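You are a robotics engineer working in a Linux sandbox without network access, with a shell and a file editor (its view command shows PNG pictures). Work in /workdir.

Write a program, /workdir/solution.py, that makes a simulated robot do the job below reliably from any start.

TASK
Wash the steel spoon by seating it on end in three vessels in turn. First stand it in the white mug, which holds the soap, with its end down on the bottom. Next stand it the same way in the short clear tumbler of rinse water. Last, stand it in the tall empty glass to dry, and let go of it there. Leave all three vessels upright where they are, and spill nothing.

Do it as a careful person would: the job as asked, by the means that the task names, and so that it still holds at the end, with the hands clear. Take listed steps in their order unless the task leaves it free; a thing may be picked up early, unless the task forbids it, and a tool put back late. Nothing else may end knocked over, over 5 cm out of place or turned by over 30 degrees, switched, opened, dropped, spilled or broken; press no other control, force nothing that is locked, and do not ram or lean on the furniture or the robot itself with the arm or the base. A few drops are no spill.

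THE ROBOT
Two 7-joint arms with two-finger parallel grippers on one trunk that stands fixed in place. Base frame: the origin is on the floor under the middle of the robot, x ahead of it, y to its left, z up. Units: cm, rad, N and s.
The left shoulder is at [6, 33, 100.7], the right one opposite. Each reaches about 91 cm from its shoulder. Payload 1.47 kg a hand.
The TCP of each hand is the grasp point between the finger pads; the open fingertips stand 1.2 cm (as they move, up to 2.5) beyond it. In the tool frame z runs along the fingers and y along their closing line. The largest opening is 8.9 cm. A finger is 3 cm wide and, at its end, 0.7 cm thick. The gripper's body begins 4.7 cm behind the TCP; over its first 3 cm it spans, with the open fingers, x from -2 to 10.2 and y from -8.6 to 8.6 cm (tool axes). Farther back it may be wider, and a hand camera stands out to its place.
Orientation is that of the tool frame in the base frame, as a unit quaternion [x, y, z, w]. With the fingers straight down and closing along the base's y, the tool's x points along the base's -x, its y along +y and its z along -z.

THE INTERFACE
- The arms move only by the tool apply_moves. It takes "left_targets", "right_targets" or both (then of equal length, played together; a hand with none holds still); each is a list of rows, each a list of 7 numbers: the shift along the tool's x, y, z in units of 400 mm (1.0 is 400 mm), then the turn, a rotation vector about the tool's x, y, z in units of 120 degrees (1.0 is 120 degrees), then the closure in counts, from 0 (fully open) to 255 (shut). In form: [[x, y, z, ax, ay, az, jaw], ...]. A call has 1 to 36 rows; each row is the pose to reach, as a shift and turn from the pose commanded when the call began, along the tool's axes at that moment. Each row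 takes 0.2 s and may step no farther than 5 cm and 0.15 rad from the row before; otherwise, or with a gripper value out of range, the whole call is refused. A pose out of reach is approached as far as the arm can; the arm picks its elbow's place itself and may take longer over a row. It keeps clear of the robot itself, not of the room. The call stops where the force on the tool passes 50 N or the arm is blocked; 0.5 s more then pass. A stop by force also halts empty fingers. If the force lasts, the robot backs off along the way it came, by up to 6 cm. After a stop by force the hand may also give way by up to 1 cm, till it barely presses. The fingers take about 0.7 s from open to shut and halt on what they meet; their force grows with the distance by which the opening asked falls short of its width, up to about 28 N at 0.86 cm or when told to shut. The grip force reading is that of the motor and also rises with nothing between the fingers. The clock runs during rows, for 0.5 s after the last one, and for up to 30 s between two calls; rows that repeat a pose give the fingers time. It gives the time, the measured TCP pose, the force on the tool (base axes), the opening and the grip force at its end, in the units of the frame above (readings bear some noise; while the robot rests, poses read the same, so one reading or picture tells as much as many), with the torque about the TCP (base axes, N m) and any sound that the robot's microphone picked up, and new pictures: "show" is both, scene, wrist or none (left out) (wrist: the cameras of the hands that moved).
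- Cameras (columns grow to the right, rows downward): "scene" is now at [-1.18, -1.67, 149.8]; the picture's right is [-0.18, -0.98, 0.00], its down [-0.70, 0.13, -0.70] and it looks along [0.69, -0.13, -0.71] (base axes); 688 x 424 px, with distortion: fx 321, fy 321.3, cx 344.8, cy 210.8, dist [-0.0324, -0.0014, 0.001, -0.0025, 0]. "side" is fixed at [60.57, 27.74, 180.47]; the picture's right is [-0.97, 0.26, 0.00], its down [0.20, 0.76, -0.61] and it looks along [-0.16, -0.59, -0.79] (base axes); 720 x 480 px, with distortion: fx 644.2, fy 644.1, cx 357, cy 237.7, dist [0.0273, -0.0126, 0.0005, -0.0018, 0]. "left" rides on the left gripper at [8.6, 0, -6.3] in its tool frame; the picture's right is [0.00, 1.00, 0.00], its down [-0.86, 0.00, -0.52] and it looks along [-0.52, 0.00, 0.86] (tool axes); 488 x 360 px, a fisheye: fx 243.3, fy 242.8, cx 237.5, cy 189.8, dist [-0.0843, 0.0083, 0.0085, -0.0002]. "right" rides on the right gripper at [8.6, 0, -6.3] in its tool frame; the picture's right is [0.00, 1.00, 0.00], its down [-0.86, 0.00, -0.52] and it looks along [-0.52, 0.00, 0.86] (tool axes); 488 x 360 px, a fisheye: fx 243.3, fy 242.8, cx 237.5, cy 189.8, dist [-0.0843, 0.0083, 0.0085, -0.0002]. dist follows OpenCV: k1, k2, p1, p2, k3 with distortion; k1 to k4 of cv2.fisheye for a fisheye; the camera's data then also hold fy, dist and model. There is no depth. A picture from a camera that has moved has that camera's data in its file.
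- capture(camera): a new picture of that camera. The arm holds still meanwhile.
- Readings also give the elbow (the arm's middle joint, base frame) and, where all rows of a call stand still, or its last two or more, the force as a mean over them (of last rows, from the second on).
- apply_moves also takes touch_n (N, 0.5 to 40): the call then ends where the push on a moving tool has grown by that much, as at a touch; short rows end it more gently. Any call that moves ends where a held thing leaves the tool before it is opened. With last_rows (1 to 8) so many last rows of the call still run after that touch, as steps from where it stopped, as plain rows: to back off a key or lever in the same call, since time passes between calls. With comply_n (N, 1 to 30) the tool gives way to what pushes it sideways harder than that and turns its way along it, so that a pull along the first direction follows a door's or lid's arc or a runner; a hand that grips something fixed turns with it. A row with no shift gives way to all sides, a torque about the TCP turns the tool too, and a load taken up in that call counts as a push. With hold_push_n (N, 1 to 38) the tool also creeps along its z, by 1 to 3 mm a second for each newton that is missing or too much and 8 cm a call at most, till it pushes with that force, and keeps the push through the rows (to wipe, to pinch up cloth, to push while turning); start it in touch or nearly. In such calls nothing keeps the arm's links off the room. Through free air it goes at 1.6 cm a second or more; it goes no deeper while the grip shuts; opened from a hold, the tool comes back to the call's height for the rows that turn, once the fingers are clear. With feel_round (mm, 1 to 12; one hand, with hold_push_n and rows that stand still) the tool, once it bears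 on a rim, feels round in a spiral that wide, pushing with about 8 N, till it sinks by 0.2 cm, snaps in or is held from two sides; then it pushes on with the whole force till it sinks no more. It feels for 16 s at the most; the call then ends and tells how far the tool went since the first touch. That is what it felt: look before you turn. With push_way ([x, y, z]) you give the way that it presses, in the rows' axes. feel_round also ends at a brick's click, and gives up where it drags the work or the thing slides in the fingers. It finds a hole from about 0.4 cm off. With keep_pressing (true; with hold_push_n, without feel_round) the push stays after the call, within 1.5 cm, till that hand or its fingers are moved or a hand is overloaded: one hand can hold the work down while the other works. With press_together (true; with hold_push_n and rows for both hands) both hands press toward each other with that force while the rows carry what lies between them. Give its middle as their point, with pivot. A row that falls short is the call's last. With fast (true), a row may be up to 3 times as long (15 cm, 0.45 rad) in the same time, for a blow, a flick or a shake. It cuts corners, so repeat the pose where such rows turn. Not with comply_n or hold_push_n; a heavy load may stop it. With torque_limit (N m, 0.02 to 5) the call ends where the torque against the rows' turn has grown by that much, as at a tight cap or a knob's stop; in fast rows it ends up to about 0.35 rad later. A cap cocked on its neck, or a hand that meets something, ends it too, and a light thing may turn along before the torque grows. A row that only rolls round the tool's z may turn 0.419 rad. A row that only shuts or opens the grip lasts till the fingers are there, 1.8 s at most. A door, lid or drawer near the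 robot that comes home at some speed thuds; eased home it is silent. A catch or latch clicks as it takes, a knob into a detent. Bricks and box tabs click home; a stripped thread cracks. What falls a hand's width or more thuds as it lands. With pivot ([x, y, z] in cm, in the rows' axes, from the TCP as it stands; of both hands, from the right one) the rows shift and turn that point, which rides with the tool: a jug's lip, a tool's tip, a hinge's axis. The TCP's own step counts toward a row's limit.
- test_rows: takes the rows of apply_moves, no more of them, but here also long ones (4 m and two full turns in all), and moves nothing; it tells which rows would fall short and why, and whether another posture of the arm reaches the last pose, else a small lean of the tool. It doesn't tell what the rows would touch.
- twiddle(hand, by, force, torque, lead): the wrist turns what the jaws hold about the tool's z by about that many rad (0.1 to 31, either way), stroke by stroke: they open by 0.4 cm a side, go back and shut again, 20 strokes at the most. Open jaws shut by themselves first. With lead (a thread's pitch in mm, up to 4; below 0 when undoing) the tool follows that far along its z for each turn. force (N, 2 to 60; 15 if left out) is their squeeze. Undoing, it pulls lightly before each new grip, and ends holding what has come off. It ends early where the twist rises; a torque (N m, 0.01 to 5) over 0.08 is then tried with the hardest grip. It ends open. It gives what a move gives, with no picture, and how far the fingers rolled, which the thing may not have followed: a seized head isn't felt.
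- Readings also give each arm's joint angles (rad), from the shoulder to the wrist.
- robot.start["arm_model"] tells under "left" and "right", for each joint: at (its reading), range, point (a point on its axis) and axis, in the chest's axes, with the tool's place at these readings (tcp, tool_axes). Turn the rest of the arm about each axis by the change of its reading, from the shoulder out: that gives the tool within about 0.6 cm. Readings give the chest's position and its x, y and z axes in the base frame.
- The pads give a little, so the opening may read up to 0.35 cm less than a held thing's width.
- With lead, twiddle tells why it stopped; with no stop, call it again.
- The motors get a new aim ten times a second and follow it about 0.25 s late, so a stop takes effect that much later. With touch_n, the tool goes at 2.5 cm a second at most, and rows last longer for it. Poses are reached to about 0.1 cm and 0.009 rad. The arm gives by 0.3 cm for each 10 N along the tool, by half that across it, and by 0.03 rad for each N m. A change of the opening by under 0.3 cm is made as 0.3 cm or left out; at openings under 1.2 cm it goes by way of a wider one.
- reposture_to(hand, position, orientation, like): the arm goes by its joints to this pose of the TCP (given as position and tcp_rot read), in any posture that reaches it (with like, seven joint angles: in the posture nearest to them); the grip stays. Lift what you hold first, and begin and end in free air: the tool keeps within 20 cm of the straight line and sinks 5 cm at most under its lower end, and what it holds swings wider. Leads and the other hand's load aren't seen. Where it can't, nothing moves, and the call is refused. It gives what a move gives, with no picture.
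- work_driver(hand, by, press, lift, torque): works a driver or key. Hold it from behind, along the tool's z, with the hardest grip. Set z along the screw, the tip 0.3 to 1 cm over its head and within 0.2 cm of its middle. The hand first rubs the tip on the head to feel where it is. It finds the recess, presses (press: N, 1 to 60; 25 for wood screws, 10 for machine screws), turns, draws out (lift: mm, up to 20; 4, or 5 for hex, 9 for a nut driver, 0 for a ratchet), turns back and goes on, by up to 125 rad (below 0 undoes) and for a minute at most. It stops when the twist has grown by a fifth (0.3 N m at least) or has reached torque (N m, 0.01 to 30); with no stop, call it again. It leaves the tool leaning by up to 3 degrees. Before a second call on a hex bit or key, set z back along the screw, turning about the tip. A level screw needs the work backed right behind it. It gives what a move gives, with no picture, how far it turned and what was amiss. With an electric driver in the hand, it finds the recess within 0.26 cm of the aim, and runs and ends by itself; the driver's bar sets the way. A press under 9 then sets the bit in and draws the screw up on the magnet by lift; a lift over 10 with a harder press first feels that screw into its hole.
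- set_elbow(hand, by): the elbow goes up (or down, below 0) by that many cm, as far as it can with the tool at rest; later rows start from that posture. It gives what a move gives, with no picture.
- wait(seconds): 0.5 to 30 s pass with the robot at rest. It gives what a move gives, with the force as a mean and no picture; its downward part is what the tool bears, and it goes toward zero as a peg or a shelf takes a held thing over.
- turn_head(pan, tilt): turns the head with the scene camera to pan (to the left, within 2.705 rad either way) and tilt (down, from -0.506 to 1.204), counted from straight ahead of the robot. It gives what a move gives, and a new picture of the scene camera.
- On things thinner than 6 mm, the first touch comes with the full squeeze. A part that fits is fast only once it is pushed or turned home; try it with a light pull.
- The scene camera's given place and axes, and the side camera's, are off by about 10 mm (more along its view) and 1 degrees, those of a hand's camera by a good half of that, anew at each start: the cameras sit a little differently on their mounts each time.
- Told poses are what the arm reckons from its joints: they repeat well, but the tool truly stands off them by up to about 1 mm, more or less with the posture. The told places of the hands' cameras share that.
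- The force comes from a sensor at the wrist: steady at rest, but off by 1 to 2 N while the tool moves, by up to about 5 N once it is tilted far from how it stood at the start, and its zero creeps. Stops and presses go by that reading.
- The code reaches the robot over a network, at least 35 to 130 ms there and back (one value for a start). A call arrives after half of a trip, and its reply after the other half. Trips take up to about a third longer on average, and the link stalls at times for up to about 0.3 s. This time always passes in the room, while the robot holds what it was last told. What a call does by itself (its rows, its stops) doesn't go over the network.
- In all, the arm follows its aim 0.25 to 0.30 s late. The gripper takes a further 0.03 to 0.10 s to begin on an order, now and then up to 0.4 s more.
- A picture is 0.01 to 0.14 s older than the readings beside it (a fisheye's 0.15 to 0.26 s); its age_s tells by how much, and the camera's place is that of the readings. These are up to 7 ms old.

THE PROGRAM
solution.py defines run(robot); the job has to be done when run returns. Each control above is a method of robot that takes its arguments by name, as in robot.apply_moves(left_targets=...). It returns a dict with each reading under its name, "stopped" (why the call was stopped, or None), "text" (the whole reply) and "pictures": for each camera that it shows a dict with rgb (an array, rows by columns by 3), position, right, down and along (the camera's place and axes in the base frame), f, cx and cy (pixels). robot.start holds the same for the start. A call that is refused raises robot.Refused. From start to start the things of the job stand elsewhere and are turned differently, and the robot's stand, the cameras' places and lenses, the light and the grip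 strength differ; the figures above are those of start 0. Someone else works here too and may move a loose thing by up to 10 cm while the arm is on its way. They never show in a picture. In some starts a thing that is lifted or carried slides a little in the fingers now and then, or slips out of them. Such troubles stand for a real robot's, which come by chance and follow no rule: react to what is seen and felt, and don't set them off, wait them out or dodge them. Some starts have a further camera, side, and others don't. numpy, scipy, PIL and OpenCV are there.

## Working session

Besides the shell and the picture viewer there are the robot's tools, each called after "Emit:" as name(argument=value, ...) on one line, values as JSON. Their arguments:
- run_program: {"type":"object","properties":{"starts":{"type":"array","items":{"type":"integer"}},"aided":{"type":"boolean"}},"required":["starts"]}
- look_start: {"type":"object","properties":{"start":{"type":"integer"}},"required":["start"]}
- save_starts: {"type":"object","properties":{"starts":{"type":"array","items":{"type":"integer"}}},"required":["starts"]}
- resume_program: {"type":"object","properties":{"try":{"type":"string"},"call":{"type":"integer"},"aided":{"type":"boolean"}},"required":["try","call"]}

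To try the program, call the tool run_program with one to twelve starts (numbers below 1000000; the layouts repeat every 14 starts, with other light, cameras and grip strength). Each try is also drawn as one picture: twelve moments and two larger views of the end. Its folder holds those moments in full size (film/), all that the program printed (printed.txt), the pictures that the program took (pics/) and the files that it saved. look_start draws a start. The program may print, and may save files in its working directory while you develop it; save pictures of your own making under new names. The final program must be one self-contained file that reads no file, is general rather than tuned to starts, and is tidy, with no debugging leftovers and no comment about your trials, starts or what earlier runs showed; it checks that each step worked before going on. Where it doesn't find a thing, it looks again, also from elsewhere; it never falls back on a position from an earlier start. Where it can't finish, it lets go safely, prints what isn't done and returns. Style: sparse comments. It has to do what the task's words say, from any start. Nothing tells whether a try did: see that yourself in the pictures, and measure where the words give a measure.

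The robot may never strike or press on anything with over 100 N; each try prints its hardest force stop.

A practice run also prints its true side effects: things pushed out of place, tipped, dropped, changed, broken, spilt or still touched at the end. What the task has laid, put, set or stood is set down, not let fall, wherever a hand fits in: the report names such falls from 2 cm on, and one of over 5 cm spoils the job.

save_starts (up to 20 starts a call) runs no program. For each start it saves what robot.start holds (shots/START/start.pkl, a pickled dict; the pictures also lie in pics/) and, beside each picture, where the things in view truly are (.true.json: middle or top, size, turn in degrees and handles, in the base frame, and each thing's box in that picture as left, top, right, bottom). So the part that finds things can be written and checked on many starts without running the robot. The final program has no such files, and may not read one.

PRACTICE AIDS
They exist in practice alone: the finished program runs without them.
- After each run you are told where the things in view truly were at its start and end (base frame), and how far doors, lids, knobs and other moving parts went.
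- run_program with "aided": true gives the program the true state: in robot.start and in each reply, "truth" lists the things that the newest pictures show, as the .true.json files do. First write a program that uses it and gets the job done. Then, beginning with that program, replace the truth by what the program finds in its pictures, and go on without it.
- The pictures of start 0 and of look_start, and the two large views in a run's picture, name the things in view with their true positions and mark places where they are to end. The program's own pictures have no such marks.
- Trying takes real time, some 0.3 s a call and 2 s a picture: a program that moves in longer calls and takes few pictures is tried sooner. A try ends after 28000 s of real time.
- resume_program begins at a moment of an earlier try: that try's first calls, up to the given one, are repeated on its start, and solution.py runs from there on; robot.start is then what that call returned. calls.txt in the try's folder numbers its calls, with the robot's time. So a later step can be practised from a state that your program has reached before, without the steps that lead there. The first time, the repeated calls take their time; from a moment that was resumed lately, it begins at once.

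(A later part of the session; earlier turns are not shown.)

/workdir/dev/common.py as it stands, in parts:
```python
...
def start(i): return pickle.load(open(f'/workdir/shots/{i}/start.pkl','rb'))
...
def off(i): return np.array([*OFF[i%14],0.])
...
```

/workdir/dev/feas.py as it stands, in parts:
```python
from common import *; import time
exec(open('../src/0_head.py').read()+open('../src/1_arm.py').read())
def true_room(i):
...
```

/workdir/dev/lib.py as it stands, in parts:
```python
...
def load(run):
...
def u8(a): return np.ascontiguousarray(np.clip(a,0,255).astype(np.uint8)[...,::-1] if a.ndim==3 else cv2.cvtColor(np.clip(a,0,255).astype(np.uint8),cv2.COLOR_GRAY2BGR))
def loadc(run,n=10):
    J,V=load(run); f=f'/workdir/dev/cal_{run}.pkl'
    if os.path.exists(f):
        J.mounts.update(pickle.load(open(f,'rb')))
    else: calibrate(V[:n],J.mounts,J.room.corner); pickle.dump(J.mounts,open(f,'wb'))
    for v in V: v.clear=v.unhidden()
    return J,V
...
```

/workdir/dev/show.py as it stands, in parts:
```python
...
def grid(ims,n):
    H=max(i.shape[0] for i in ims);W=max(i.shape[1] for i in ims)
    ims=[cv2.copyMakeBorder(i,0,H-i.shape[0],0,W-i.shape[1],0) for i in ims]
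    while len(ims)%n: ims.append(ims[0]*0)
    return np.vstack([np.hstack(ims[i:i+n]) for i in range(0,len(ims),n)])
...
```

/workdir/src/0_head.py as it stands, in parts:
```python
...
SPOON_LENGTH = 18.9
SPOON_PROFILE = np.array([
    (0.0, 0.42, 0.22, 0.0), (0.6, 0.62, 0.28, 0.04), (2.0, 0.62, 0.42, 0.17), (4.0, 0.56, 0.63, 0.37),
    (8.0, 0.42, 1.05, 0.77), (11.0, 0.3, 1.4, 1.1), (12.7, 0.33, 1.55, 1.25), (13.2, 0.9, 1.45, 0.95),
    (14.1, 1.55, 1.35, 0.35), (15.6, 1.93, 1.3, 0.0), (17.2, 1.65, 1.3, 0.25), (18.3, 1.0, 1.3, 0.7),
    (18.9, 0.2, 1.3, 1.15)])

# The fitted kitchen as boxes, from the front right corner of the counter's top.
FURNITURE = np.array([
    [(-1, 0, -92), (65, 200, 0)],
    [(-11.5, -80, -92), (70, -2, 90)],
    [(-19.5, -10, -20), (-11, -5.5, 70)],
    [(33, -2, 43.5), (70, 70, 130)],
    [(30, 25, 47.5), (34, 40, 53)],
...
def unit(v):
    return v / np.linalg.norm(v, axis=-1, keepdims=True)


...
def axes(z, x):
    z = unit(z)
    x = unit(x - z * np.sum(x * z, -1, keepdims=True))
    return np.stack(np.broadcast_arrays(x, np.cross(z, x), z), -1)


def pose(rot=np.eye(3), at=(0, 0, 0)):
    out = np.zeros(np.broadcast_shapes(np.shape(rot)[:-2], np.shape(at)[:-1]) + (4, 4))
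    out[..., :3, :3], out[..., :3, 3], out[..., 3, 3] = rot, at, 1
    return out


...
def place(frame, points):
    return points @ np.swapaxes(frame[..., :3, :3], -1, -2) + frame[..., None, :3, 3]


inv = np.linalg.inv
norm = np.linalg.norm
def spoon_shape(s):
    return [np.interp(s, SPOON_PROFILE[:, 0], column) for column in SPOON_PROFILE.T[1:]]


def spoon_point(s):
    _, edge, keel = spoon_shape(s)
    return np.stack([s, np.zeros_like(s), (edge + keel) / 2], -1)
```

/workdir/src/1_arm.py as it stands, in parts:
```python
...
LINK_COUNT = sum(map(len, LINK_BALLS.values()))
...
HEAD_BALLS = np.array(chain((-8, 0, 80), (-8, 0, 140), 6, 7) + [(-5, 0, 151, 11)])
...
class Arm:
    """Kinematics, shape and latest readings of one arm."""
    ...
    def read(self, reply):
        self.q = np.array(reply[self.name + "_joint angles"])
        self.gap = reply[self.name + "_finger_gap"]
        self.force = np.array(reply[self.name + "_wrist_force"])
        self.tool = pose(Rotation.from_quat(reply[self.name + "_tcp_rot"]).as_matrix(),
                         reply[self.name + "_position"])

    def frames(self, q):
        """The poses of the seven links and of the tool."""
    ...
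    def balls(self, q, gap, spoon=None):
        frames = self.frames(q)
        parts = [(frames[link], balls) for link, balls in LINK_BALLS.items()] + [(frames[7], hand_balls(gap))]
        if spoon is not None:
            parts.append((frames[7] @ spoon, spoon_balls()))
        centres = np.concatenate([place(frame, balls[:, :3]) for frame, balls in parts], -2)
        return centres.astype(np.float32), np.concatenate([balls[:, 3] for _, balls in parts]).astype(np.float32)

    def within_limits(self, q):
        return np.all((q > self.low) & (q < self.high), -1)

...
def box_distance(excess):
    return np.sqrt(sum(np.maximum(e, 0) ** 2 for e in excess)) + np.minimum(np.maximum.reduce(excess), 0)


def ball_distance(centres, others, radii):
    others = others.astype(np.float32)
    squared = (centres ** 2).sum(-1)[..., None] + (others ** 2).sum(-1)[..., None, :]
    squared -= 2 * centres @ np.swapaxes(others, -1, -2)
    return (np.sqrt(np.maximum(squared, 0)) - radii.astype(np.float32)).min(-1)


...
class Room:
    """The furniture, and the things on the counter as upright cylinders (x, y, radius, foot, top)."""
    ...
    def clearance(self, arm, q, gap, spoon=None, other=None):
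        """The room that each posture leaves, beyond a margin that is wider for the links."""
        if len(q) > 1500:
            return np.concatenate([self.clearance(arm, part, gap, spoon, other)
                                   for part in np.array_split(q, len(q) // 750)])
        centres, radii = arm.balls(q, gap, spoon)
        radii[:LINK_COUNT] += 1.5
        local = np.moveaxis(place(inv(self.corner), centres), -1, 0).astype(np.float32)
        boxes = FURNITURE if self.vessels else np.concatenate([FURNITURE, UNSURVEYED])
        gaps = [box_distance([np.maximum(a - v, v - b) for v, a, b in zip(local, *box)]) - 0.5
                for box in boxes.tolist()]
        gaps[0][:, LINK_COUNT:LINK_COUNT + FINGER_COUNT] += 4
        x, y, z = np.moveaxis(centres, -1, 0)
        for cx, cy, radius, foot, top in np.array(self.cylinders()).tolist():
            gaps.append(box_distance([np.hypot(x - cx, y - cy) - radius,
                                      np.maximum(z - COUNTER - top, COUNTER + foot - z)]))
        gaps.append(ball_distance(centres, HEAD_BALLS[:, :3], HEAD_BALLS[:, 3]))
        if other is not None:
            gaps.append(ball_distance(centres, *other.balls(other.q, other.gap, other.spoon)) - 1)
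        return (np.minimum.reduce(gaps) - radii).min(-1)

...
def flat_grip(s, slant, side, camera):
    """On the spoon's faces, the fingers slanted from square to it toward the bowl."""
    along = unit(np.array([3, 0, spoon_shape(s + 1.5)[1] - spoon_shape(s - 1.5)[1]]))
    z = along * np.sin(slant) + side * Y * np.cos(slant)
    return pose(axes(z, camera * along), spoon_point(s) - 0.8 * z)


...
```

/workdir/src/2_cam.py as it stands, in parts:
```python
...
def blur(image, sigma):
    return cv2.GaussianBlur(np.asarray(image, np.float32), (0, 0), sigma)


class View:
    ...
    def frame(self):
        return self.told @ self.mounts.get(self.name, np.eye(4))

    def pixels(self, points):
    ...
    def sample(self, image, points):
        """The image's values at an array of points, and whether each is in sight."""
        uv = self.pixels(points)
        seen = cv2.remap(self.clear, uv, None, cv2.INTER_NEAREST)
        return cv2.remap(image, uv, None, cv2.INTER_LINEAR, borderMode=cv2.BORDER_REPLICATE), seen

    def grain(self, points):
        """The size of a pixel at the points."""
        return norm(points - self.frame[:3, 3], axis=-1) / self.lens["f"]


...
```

```bash
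cd /workdir/dev; cat > e6.py <<'E'
from lib import *
rows=[]
for f in sorted(glob.glob('../runs/00[5-9]*/log.pkl')):
    log,_=pickle.load(open(f,'rb')); last=log[0][2]; i=int(f.split('start')[1].split('/')[0])
    A={h:Arm(h,last) for h in ('left','right')}
    for n,(name,k,r) in enumerate(log):
        if name=='reposture_to' and not r['stopped']:
            h=k['hand']; o='left' if h=='right' else 'right'; q0=np.array(last[h+'_joint angles']); q1=np.array(k['like']); q2=np.array(r[h+'_joint angles'])
            c,rad=A[h].balls(q1,r[h+'_finger_gap']); oth=(ball_distance(c,*A[o].balls(np.array(r[o+'_joint angles']),r[o+'_finger_gap']))-rad).min()
            R=Room(pose(at=off(i)+[42,-38,91.5])); l=place(inv(R.corner),c).T
            box=[(box_distance([np.maximum(a-v,v-b) for v,a,b in zip(l,*bx)])-rad)[:LINK_COUNT].min() for bx in FURNITURE.tolist()[:3]]
            head=(ball_distance(c,HEAD_BALLS[:,:3],HEAD_BALLS[:,3])-rad).min()
            rows.append(dict(run=f[8:-8],n=n,h=h,q0=q0,q1=q1,q2=q2,e1=A[h].frames(q1)[3][:3,3],e2=A[h].frames(q2)[3][:3,3],oth=oth,box=np.array(box),head=head,dt=r['time']-last['time']))
        if 'left_position' in r: last=r
pickle.dump(rows,open('rep.pkl','wb'))
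E
python3 e6.py; cat > e8.py <<'E'
from lib import *
rows=pickle.load(open('rep.pkl','rb')); d=np.array([norm(r['e1']-r['e2']) for r in rows]); print(len(rows),np.percentile(d,[50,75,90,95,98,99]))
np.set_printoptions(precision=1)
for k in np.argsort(-d)[:34]:
    r=rows[k]; print(r['run'][2:],r['n'],r['h'][0],'%.1f'%d[k],r['e1'],r['e2'],'oth %.0f head %.0f'%(r['oth'],r['head']),r['box'].round(),r['q1'],'%.1f'%np.abs(r['q1']-r['q0']).max())
E
python3 e8.py
```

```text
923 [0.31 0.65 1.28 1.78 3.84 9.65]
7_start11 77 r 47.1 [ 21.4  -7.6 100.1] [  4.7 -40.4 129.5] oth 11 head 12 [16.  7. 12.] [ 1.1  1.7 -2.5  2.2  2.4  2.1 -2.8] 1.3
7_start11 76 r 33.3 [ 18.2  -6.2 104.9] [  0.2 -22.3 127.9] oth 11 head 11 [21.  8. 13.] [ 1.3  1.6 -2.4  2.1  2.2  2.  -1.9] 1.0
7_start0 32 r 32.4 [-15.4 -19.6 116.5] [  6.3 -39.9 129.7] oth 25 head 7 [34. 18. 14.] [ 2.7  1.2 -2.6  2.4  0.6  1.1  1.4] 0.8
7_start11 75 r 27.2 [ 14.8  -6.  109.5] [ -0.3 -20.4 126.9] oth 13 head 8 [27.  8. 13.] [ 1.4  1.4 -2.4  2.   1.9  1.9 -1. ] 1.0
7_start11 74 r 20.5 [ 11.4  -6.9 114. ] [ -0.3 -18.6 126. ] oth 15 head 6 [32.  9. 13.] [ 1.5  1.2 -2.4  2.   1.7  1.9 -0.1] 1.0
6_start1 31 r 15.1 [ 13.7  -5.1 107.9] [  1.3  -8.  116.1] oth 7 head 6 [27. 19. 23.] [ 1.4  1.5 -2.7  1.9  1.1  2.1  1.5] 2.6
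7_start11 73 r 14.0 [  8.5  -8.9 118. ] [  0.4 -17.6 125.5] oth 17 head 5 [34.  8. 12.] [ 1.6  1.1 -2.4  1.9  1.4  1.8  0.8] 1.0
7_start13 33 r 12.4 [-18.  -19.4 111.9] [-19.5 -31.  116. ] oth 18 head 7 [23. 19. 18.] [-0.4 -1.3  0.4  2.5  0.6  1.2  1.2] 0.6
7_start4 110 l 11.4 [ 33.5  42.5 106.8] [ 29.9  39.5 117.3] oth 18 head 29 [11. 60. 75.] [-0.5  1.4  1.9  1.1 -0.3  1.7 -0.5] 0.7
6_start10 72 l 10.2 [  7.3   8.3 117.3] [  3.1  14.7 124. ] oth 8 head 7 [36. 42. 43.] [-1.5 -1.1  0.9  1.7  1.4  1.7  1.3] 0.5
7_start4 90 r 7.9 [ 12.8 -11.5 120.1] [ 10.9 -17.1 125.4] oth 9 head 13 [29. 21. 19.] [ 1.5  0.9 -1.9  1.4 -0.2  1.6 -1.4] 0.5
7_start4 156 l 7.3 [ 20.7  56.9 110.7] [ 16.6  55.8 116.7] oth 16 head 25 [20. 64. 71.] [-1.2  1.3  2.1  2.1 -0.6  0.9 -1.6] 0.7
7_start11 72 r 7.1 [  6.1 -11.9 121.7] [  2.  -16.5 125.1] oth 20 head 7 [35.  7. 11.] [ 1.7  0.9 -2.4  1.8  1.2  1.7  1.7] 0.9
7_start2 154 l 6.4 [ 21.4  54.8 113.8] [ 18.8  52.6 119.2] oth 19 head 25 [25. 65. 71.] [-1.1  1.2  1.9  1.8 -0.3  0.9 -1.8] 0.5
7_start4 91 r 5.3 [ 17.6 -13.5 120. ] [ 16.9 -17.4 123.5] oth 8 head 14 [27. 17. 20.] [ 1.3  0.9 -1.6  1.4 -0.4  1.7 -1.7] 0.5
7_start11 151 l 4.3 [ 32.6  42.5 110.1] [ 31.2  41.6 114.1] oth 14 head 21 [15. 46. 57.] [ 2.6 -1.3 -1.5  1.4 -0.   1.2 -0.5] 0.6
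7_start11 150 l 4.2 [ 32.3  43.8 109.6] [ 30.9  43.1 113.5] oth 13 head 21 [15. 46. 57.] [ 2.6 -1.3 -1.5  1.5 -0.1  1.1 -1. ] 0.6
7_start4 89 r 4.2 [  8.3 -14.  123.5] [  7.  -17.2 125.9] oth 15 head 11 [31. 19. 18.] [ 1.7  0.8 -2.   1.6  0.1  1.5 -1. ] 0.4
7_start11 232 l 4.0 [ 12.9  59.2 112.9] [ 11.2  57.8 116.2] oth 24 head 27 [23. 65. 70.] [ 1.7 -1.2 -1.1  2.3 -0.3  0.6 -1.3] 0.5
5_start3 30 r 3.7 [  7.9  -7.8 116.4] [  7.4  -9.9 119.4] oth 14 head 7 [37. 19. 19.] [ 1.7  1.  -1.8  1.2  0.6  1.4  2. ] 2.2
6_start3 30 r 3.7 [  7.9  -7.8 116.4] [  7.6  -9.9 119.4] oth 14 head 7 [37. 19. 19.] [ 1.7  1.  -1.8  1.2  0.6  1.4  2. ] 2.2
7_start2 153 l 3.3 [ 27.   49.  114.5] [ 25.9  47.6 117.4] oth 17 head 27 [24. 63. 72.] [-0.9  1.1  1.6  1.4  0.   1.  -1.2] 0.5
7_start11 149 l 3.0 [ 32.  45. 109.] [ 31.   44.6 111.8] oth 13 head 21 [15. 46. 58.] [ 2.5 -1.3 -1.4  1.6 -0.2  0.9 -1.5] 0.5
6_start9 92 r 3.0 [ 11.2 -12.  121.2] [  9.  -13.3 122.8] oth 19 head 10 [33. 10. 14.] [ 1.5  0.9 -2.4  1.7  0.9  2.   2.1] 1.0
7_start11 171 r 2.9 [ -8.6 -20.4 123.3] [ -8.4 -17.9 121.9] oth 11 head 10 [24.  5.  8.] [ 2.6  0.8 -2.5  2.6  1.9  0.7 -2.3] 0.9
7_start4 109 l 2.8 [ 29.1  48.  111.9] [ 27.9  47.8 114.4] oth 17 head 28 [17. 60. 72.] [-0.8  1.2  1.9  1.5 -0.8  1.  -0.3] 0.7
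7_start5 66 r 2.6 [ -8.7 -18.9 122.4] [ -9.3 -21.2 123.4] oth 28 head 7 [35. 13. 15.] [ 2.5  0.9 -2.6  2.1  0.6  1.2  1.9] 0.7
6_start9 76 r 2.3 [ -5.1 -19.6 124.9] [ -4.5 -17.6 123.9] oth 23 head 9 [35. 15. 18.] [ 2.4  0.8 -2.5  2.   0.3  1.3  2.1] 0.7
6_start9 139 r 2.3 [ -6.5 -19.1 123.8] [ -5.9 -17.1 122.9] oth 11 head 8 [35. 16. 18.] [ 2.5  0.8 -2.5  2.1  0.3  1.3  2. ] 0.7
6_start9 107 r 2.3 [ -6.4 -18.7 123.7] [ -5.9 -16.8 122.6] oth 13 head 8 [35. 17. 18.] [ 2.5  0.8 -2.5  2.1  0.3  1.3  2. ] 1.5
6_start1 88 r 2.2 [  6.  -13.8 123.5] [  5.7 -15.5 124.8] oth 11 head 9 [36. 27. 22.] [ 1.8  0.8 -2.   1.5 -0.   1.5  1. ] 0.2
7_start4 41 r 2.2 [-17.2 -19.7 113.7] [-16.3 -17.8 113.3] oth 20 head 10 [29. 14. 12.] [ 2.7  1.3 -2.9  2.4  0.7  1.3  1.2] 0.3
7_start4 42 r 2.1 [-17.2 -19.1 113.1] [-16.3 -17.3 112.6] oth 19 head 9 [29. 17. 12.] [ 2.6  1.3 -2.9  2.3  0.6  1.4  1.3] 0.2
7_start11 42 r 2.0 [ -5.9 -18.6 123.8] [ -5.2 -16.9 123.1] oth 30 head 8 [35.  8. 11.] [ 2.4  0.8 -2.6  2.1  0.7  1.3  1.8] 0.4
```

```bash
cd /workdir/dev; cat > e8.py <<'E'
from lib import *
rows=pickle.load(open('rep.pkl','rb')); ims=[]
for ax in ((1,2),(1,0),(0,2)):
    im=np.full((620,1300 if ax[0]==1 else 700,3),255,np.uint8); o=np.array([0,0,100])
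    def P(e): 
        e=e-o; return (int(650-10*e[1]) if ax[0]==1 else int(270+10*e[0]),int(380-10*e[ax[1]]))
    for g in range(-60,61,10):
        cv2.line(im,P(o+np.eye(3)[ax[0]]*g-np.eye(3)[ax[1]]*90),P(o+np.eye(3)[ax[0]]*g+np.eye(3)[ax[1]]*90),(225 if g else 120,)*3); cv2.line(im,P(o+np.eye(3)[ax[1]]*g-np.eye(3)[ax[0]]*90),P(o+np.eye(3)[ax[1]]*g+np.eye(3)[ax[0]]*90),(225 if g else 120,)*3)
    for r in rows:
        d=norm(r['e1']-r['e2']); c=(0,150,0) if d<1.2 else (0,160,255) if d<2.5 else (0,0,255)
        cv2.circle(im,P(r['e1']),2,c,-1); cv2.line(im,P(r['e1']),P(r['e2']),c)
    ims.append(im)
cv2.imwrite('m0.png',np.vstack([ims[0][40:420],ims[1]]))
E
python3 e8.py
```

```text
(no output)
```

View /workdir/dev/m0.png

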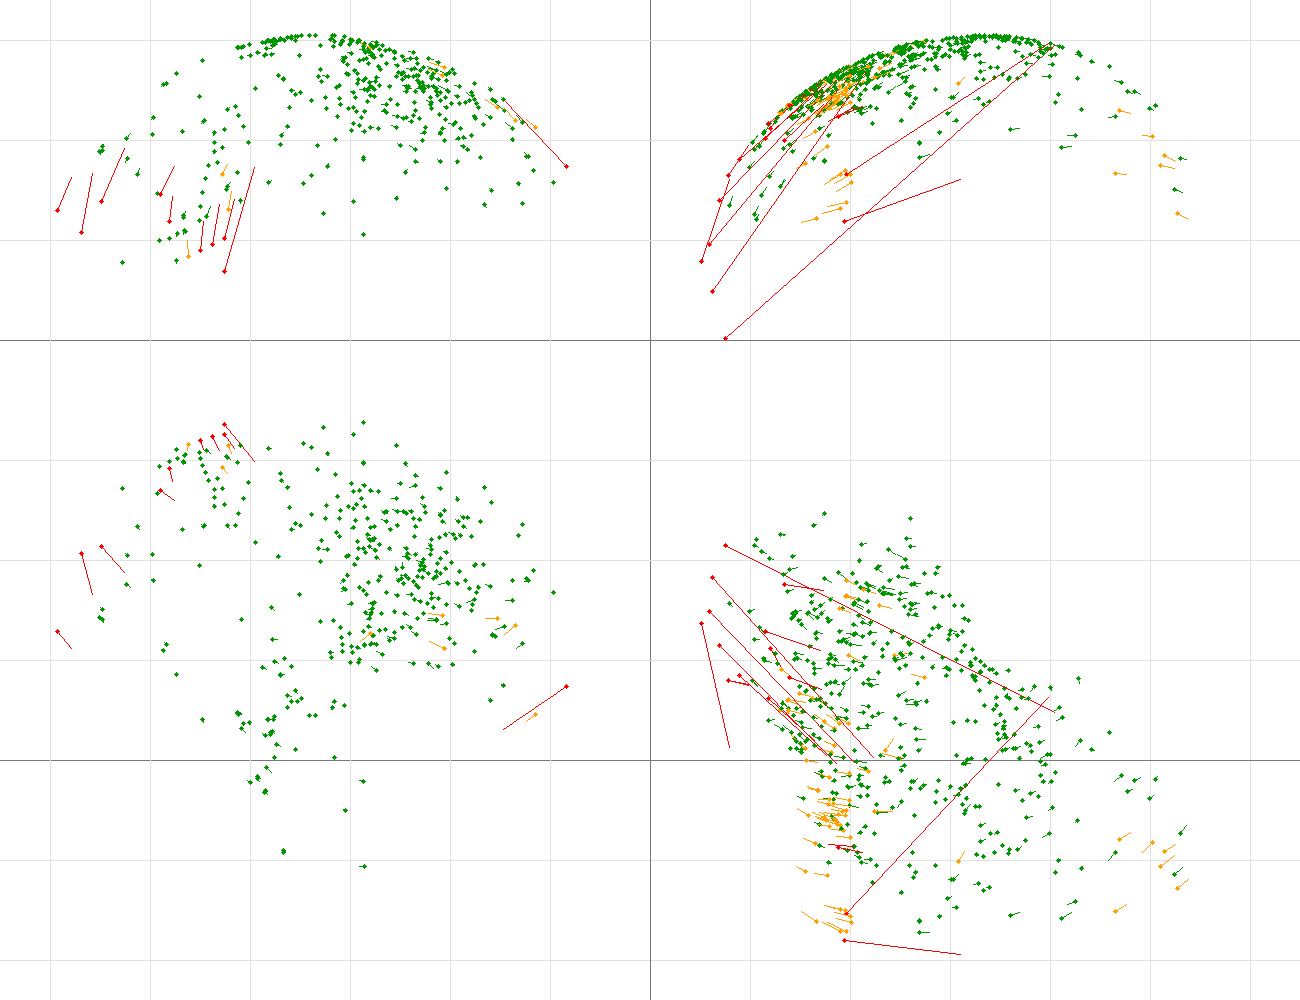

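```bash
cd /workdir/dev; cat > e8.py <<'E'
from lib import *
rows=pickle.load(open('rep.pkl','rb')); st=start(0); A={h:Arm(h,st) for h in ('left','right')}
def sw(h,q):
    F=A[h].frames(q); s=A[h].shoulder; ax=unit(F[5][:3,3]-s); e=F[3][:3,3]-s; R=axes(ax,Z); return np.degrees(np.arctan2(e@R[:,1],e@R[:,0]))
D=np.array([[sw(r['h'],r[k]) for k in ('q0','q1','q2')]+[norm(r['e1']-r['e2'])] for r in rows])
for k in np.argsort(-D[:,3])[:26]: print(rows[k]['run'],rows[k]['n'],rows[k]['h'],D[k].round(),rows[k]['dt'].__round__(1),rows[k]['q0'],rows[k]['q1'])
for a in range(0,100,10):
    m=(abs(D[:,1])>=a)&(abs(D[:,1])<a+10)
    if m.any(): print(a,m.sum(),np.percentile(D[m,3],[50,90,100]))
ch=abs(D[:,1]-D[:,0])
for a in range(0,50,5):
    m=(ch>=a)&(ch<a+5)
    if m.any(): print('change',a,m.sum(),np.percentile(D[m,3],[50,90,100]))
E
python3 e8.py
```

```text
007_start11 77 right [ -30. -126.   16.   47.] 2.7 [ 2.38  0.53 -2.35  2.08  1.22  0.78 -2.02] [ 1.14  1.73 -2.46  2.18  2.43  2.06 -2.79]
007_start11 76 right [ -37. -117.  -30.   33.] 2.0 [ 2.3   0.6  -2.36  2.04  1.13  0.95 -0.96] [ 1.26  1.57 -2.45  2.1   2.18  2.   -1.89]
007_start0 32 right [-57. -71.  12.  32.] 4.7 [ 2.47  0.85 -2.4   2.03  0.61  1.24  0.64] [ 2.69  1.16 -2.58  2.37  0.61  1.08  1.44]
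007_start11 75 right [ -43. -108.  -37.   27.] 1.8 [ 2.22  0.67 -2.38  1.99  1.08  1.14  0.02] [ 1.38  1.4  -2.44  2.03  1.93  1.93 -0.99]
007_start11 74 right [-48. -97. -43.  20.] 1.9 [ 2.14  0.7  -2.4   1.92  1.    1.33  0.95] [ 1.5   1.24 -2.42  1.96  1.67  1.87 -0.1 ]
006_start1 31 right [ -57. -129.  -90.   15.] 4.6 [ 1.83  0.79 -2.09  1.88  1.15  1.35 -1.13] [ 1.39  1.48 -2.65  1.94  1.15  2.08  1.45]
007_start11 73 right [-53. -86. -48.  14.] 1.7 [ 2.02  0.73 -2.4   1.84  0.95  1.51  1.8 ] [ 1.62  1.08 -2.41  1.88  1.42  1.8   0.8 ]
007_start13 33 right [-51. -85. -56.  12.] 1.9 [-0.46 -0.87  0.58  2.19  0.44  1.22  0.61] [-0.44 -1.35  0.42  2.49  0.61  1.19  1.24]
007_start4 110 left [ -80. -103.  -47.   11.] 2.3 [-0.79  1.13  1.8   1.53 -0.62  0.94 -0.42] [-0.5   1.42  1.92  1.09 -0.32  1.66 -0.45]
006_start10 72 left [49. 89. 59. 10.] 1.3 [-1.67 -0.69  1.45  1.68  1.53  1.41  1.07] [-1.46 -1.08  0.9   1.67  1.38  1.71  1.29]
007_start4 90 right [-50. -75. -48.   8.] 1.3 [ 1.81  0.61 -1.99  1.57 -0.13  1.48 -0.9 ] [ 1.48  0.91 -1.94  1.42 -0.15  1.59 -1.42]
007_start4 156 left [-72. -88. -72.   7.] 1.7 [-0.62  1.12  1.57  1.43 -0.07  0.98 -1.14] [-1.19  1.31  2.07  2.08 -0.62  0.89 -1.56]
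007_start11 72 right [-60. -73. -53.   7.] 1.7 [ 1.85  0.75 -2.38  1.74  0.91  1.67  2.6 ] [ 1.74  0.91 -2.39  1.81  1.17  1.74  1.7 ]
007_start2 154 left [-60. -79. -63.   6.] 1.5 [-0.85  0.95  1.47  1.45  0.22  0.99 -1.38] [-1.15  1.16  1.86  1.8  -0.32  0.93 -1.77]
007_start4 91 right [-48. -60. -42.   5.] 1.3 [ 1.59  0.59 -1.69  1.39 -0.52  1.7  -1.17] [ 1.27  0.86 -1.58  1.41 -0.37  1.71 -1.7 ]
007_start11 151 left [-69. -80. -66.   4.] 1.3 [ 2.56 -1.11 -1.61  1.49  0.15  1.09 -1.15] [ 2.61 -1.25 -1.51  1.41 -0.01  1.24 -0.55]
007_start11 150 left [-76. -82. -69.   4.] 1.2 [ 2.52 -1.19 -1.51  1.57  0.02  0.91 -1.59] [ 2.57 -1.28 -1.47  1.49 -0.09  1.08 -1.01]
007_start4 89 right [-47. -63. -50.   4.] 1.4 [ 1.92  0.61 -2.13  1.72  0.25  1.36 -0.65] [ 1.7   0.76 -2.04  1.57  0.05  1.47 -1.04]
007_start11 232 left [-61. -77. -69.   4.] 2.2 [ 2.01 -1.   -1.27  2.37 -0.16  0.1  -1.07] [ 1.65 -1.21 -1.14  2.28 -0.32  0.64 -1.28]
005_start3 30 right [-84. -83. -67.   4.] 4.2 [ 1.41  1.11 -1.74  1.01  1.29  1.18 -0.22] [ 1.7   1.05 -1.82  1.16  0.63  1.44  2.01]
006_start3 30 right [-61. -83. -67.   4.] 4.9 [ 1.41  0.91 -1.39  1.04  0.91  1.   -0.14] [ 1.7   1.05 -1.82  1.16  0.63  1.44  2.01]
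007_start2 153 left [-60. -71. -60.   3.] 2.8 [-0.56  1.01  1.32  1.1   0.33  1.02 -0.73] [-0.85  1.08  1.59  1.45  0.01  0.98 -1.25]
007_start11 149 left [-82. -84. -76.   3.] 1.4 [ 2.47 -1.27 -1.42  1.67 -0.15  0.73 -2.  ] [ 2.53 -1.31 -1.43  1.58 -0.17  0.91 -1.48]
006_start9 92 right [-40. -80. -71.   3.] 2.0 [ 1.4   0.52 -1.81  1.61  0.82  1.68  1.14] [ 1.5   0.93 -2.37  1.69  0.93  2.    2.13]
007_start11 171 right [-56. -39. -45.   3.] 1.8 [ 2.36  0.92 -2.52  2.19  1.02  1.22 -2.19] [ 2.59  0.84 -2.49  2.56  1.9   0.67 -2.34]
007_start4 109 left [-68. -88. -80.   3.] 1.6 [-1.02  1.02  1.84  1.96 -1.2   0.32 -0.24] [-0.76  1.24  1.89  1.52 -0.78  1.   -0.34]
0 303 [0.18 0.42 1.37]
10 148 [0.28 0.66 1.86]
20 97 [0.39 0.9  1.77]
30 89 [0.57 1.14 2.86]
40 103 [0.69 1.47 2.33]
50 78 [0.45 1.42 2.6 ]
60 41 [0.77 1.79 5.32]
70 35 [ 1.06  5.42 32.4 ]
80 16 [ 3.35 11.26 13.97]
90 5 [ 1.03 13.11 20.49]
change 0 382 [0.27 0.98 3.68]
change 5 175 [0.28 0.99 4.25]
change 10 133 [ 0.35  1.41 32.4 ]
change 15 86 [0.59 1.3  7.29]
change 20 50 [ 0.34  1.71 11.45]
change 25 32 [0.56 1.3  2.15]
change 30 20 [ 0.47  2.4  13.97]
change 35 12 [0.21 0.58 1.37]
change 40 6 [ 0.23  6.57 10.15]
change 45 12 [ 0.39  1.38 20.49]
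```

```bash
cd /workdir/dev; cat > e9.py <<'E'
from lib import *
ims=[]
for run in ['006_start10']+['007_start%d'%i for i in (0,2,4,7,12,13,17,8)]:
    J,V=loadc(run); n,tag,k=[x for x in J.notes if x[1]=='held'][0]
    v=[v for v in V if n-3<v.n<=n and v.name not in ('scene',k['arm'])][0]; S=v.tools[k['arm']]@k['spoon']; s=.0125
    x,z=np.meshgrid(np.arange(-1,20,s),np.arange(2.2,-.8,-s)); G=place(S,np.stack([x,0*x,z],-1))
    im=u8(255*(v.sample(v.rgb,G)[0]/255)**.7)
    for a,_,e,kk in SPOON_PROFILE:
        for h in (e,kk): cv2.circle(im,(int((a+1)/s),int((2.2-h)/s)),3,(0,0,255),-1)
    cv2.putText(im,run+str(place(inv(S),v.frame[None,:3,3]).round(1)),(5,20),0,.6,(0,255,255),2); ims.append(im[15:-25])
cv2.imwrite('m0.png',cv2.resize(np.vstack(ims),None,fx=.8,fy=.8,interpolation=cv2.INTER_AREA))
E
time python3 e9.py
```

```text
real	0m25.342s
user	0m27.661s
sys	0m0.691s
```

View /workdir/dev/m0.png

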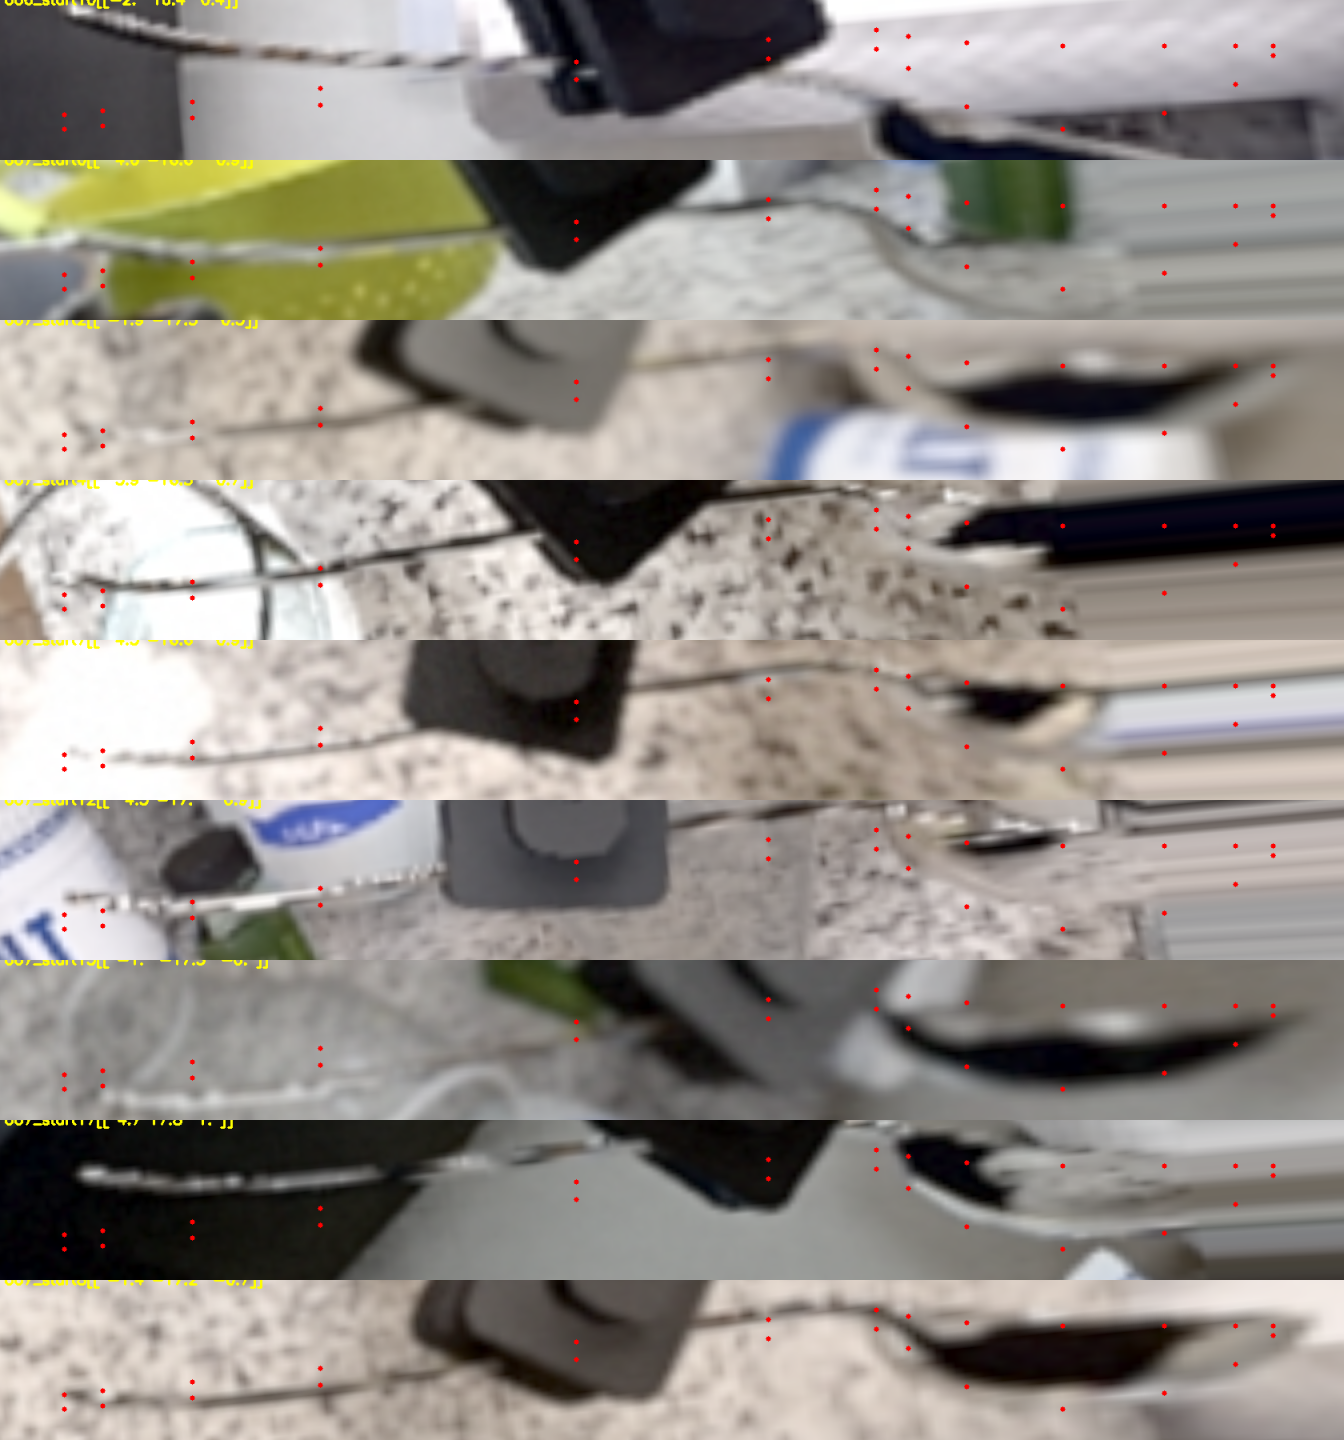

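```bash
cd /workdir; cat > dev/ed.py <<'E'
def sub(f,a,b):
    f='/workdir/'+f; s=open(f).read(); assert s.count(a)==1,(f,a[:40],s.count(a)); open(f,'w').write(s.replace(a,b))
def between(f,a,b,new):
    f='/workdir/'+f; s=open(f).read(); i=s.index(a); j=s.index(b,i) if b else len(s); open(f,'w').write(s[:i]+new+s[j:])
E
cd dev; python3 - <<'E'
from ed import *
between('src/0_head.py','SPOON_PROFILE = ','\n# The fitted','''SPOON_PROFILE = np.array([
    (0.0, 0.3, 0.32, 0.16), (0.6, 0.6, 0.25, 0.09), (1.2, 0.63, 0.21, 0.05), (2.0, 0.62, 0.2, 0.04),
    (3.0, 0.6, 0.25, 0.09), (4.0, 0.56, 0.36, 0.2), (5.5, 0.51, 0.56, 0.4), (9.0, 0.38, 1.28, 1.12),
    (11.0, 0.3, 1.6, 1.44), (12.0, 0.28, 1.69, 1.53), (12.7, 0.36, 1.62, 1.35), (13.2, 0.9, 1.4, 0.85),
    (14.1, 1.55, 1.27, 0.4), (15.6, 1.93, 1.27, 0.12), (17.2, 1.65, 1.3, 0.3), (18.3, 1.0, 1.33, 0.75),
    (18.9, 0.2, 1.35, 1.2)])
''')
sub('src/1_arm.py','along = unit(np.array([3, 0, spoon_shape(s + 1.5)[1] - spoon_shape(s - 1.5)[1]]))','along = unit(np.array([4.4, 0, spoon_shape(s + 2.2)[1] - spoon_shape(s - 2.2)[1]]))')
sub('src/1_arm.py','''    def within_limits(self, q):''','''    def swivel(self, q):
        """How far the elbow is swung aside from straight above the line to the wrist."""
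        frames = self.frames(q)
        elbow, wrist = (frames[i][..., :3, 3] - self.shoulder for i in (3, 5))
        up, aside, _ = np.einsum("...ji,...j->i...", axes(wrist, Z), elbow)
        return np.abs(np.arctan2(aside, up))

    def within_limits(self, q):''')
sub('src/1_arm.py','''        return (np.minimum.reduce(gaps) - radii).min(-1)''','''        return np.minimum((np.minimum.reduce(gaps) - radii).min(-1), 12 * (1.13 - arm.swivel(q)))''')
E
cat >> lib.py <<'E'
RUNS=['007_start%d'%i for i in (0,1,2,4,5,6,7,8,11,12,13,17)]
def crop(v,img,c,size,out=320):
    uv=v.pixels(c[None])[0]; w=int(np.clip(size/v.grain(c),80,400))
    M=np.float32([[out/w,0,out/2-uv[0]*out/w],[0,out/w,out/2-uv[1]*out/w]]); return cv2.warpAffine(img,M,(out,out),flags=cv2.INTER_CUBIC),M
E
cat > e10.py <<'E'
from lib import *
ims=[]
for run in RUNS[:7:2]:
    J,V=loadc(run); H=[x for x in J.notes if x[1]=='held']
    for n,tag,k in (H[0],H[1],H[-1]):
        a,b=[v for v in V if n-7<v.n<=n and v.name not in ('scene',k['arm'])]
        c=place(b.tools[k['arm']]@k['spoon'],spoon_point(np.array([10.])))[0]
        d=blur(b.rgb-a.rgb,.6); print(run,n,np.median(np.abs(d)),np.median(b.gray/(a.gray+1e-3)))
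        ims+=[crop(b,u8(255*(b.rgb/255)**.7),c,28)[0],crop(b,u8(128+3*d),c,28)[0]]
cv2.imwrite('m0.png',grid(ims,6))
E
python3 e10.py
```

```text
007_start0 78 3.8142233 0.97353977
007_start0 98 2.3491879 1.0208254
007_start0 140 3.523149 0.9545346
007_start2 73 5.1915174 0.95326567
007_start2 96 1.2671757 0.99984217
007_start2 139 6.767904 0.94166076
007_start5 103 3.404055 0.96691364
007_start5 124 3.0737557 1.0341191
007_start5 166 2.5286953 0.9751919
007_start7 74 2.239008 0.9922423
007_start7 93 14.000843 0.8491138
007_start7 114 2.3850174 0.98132163
```

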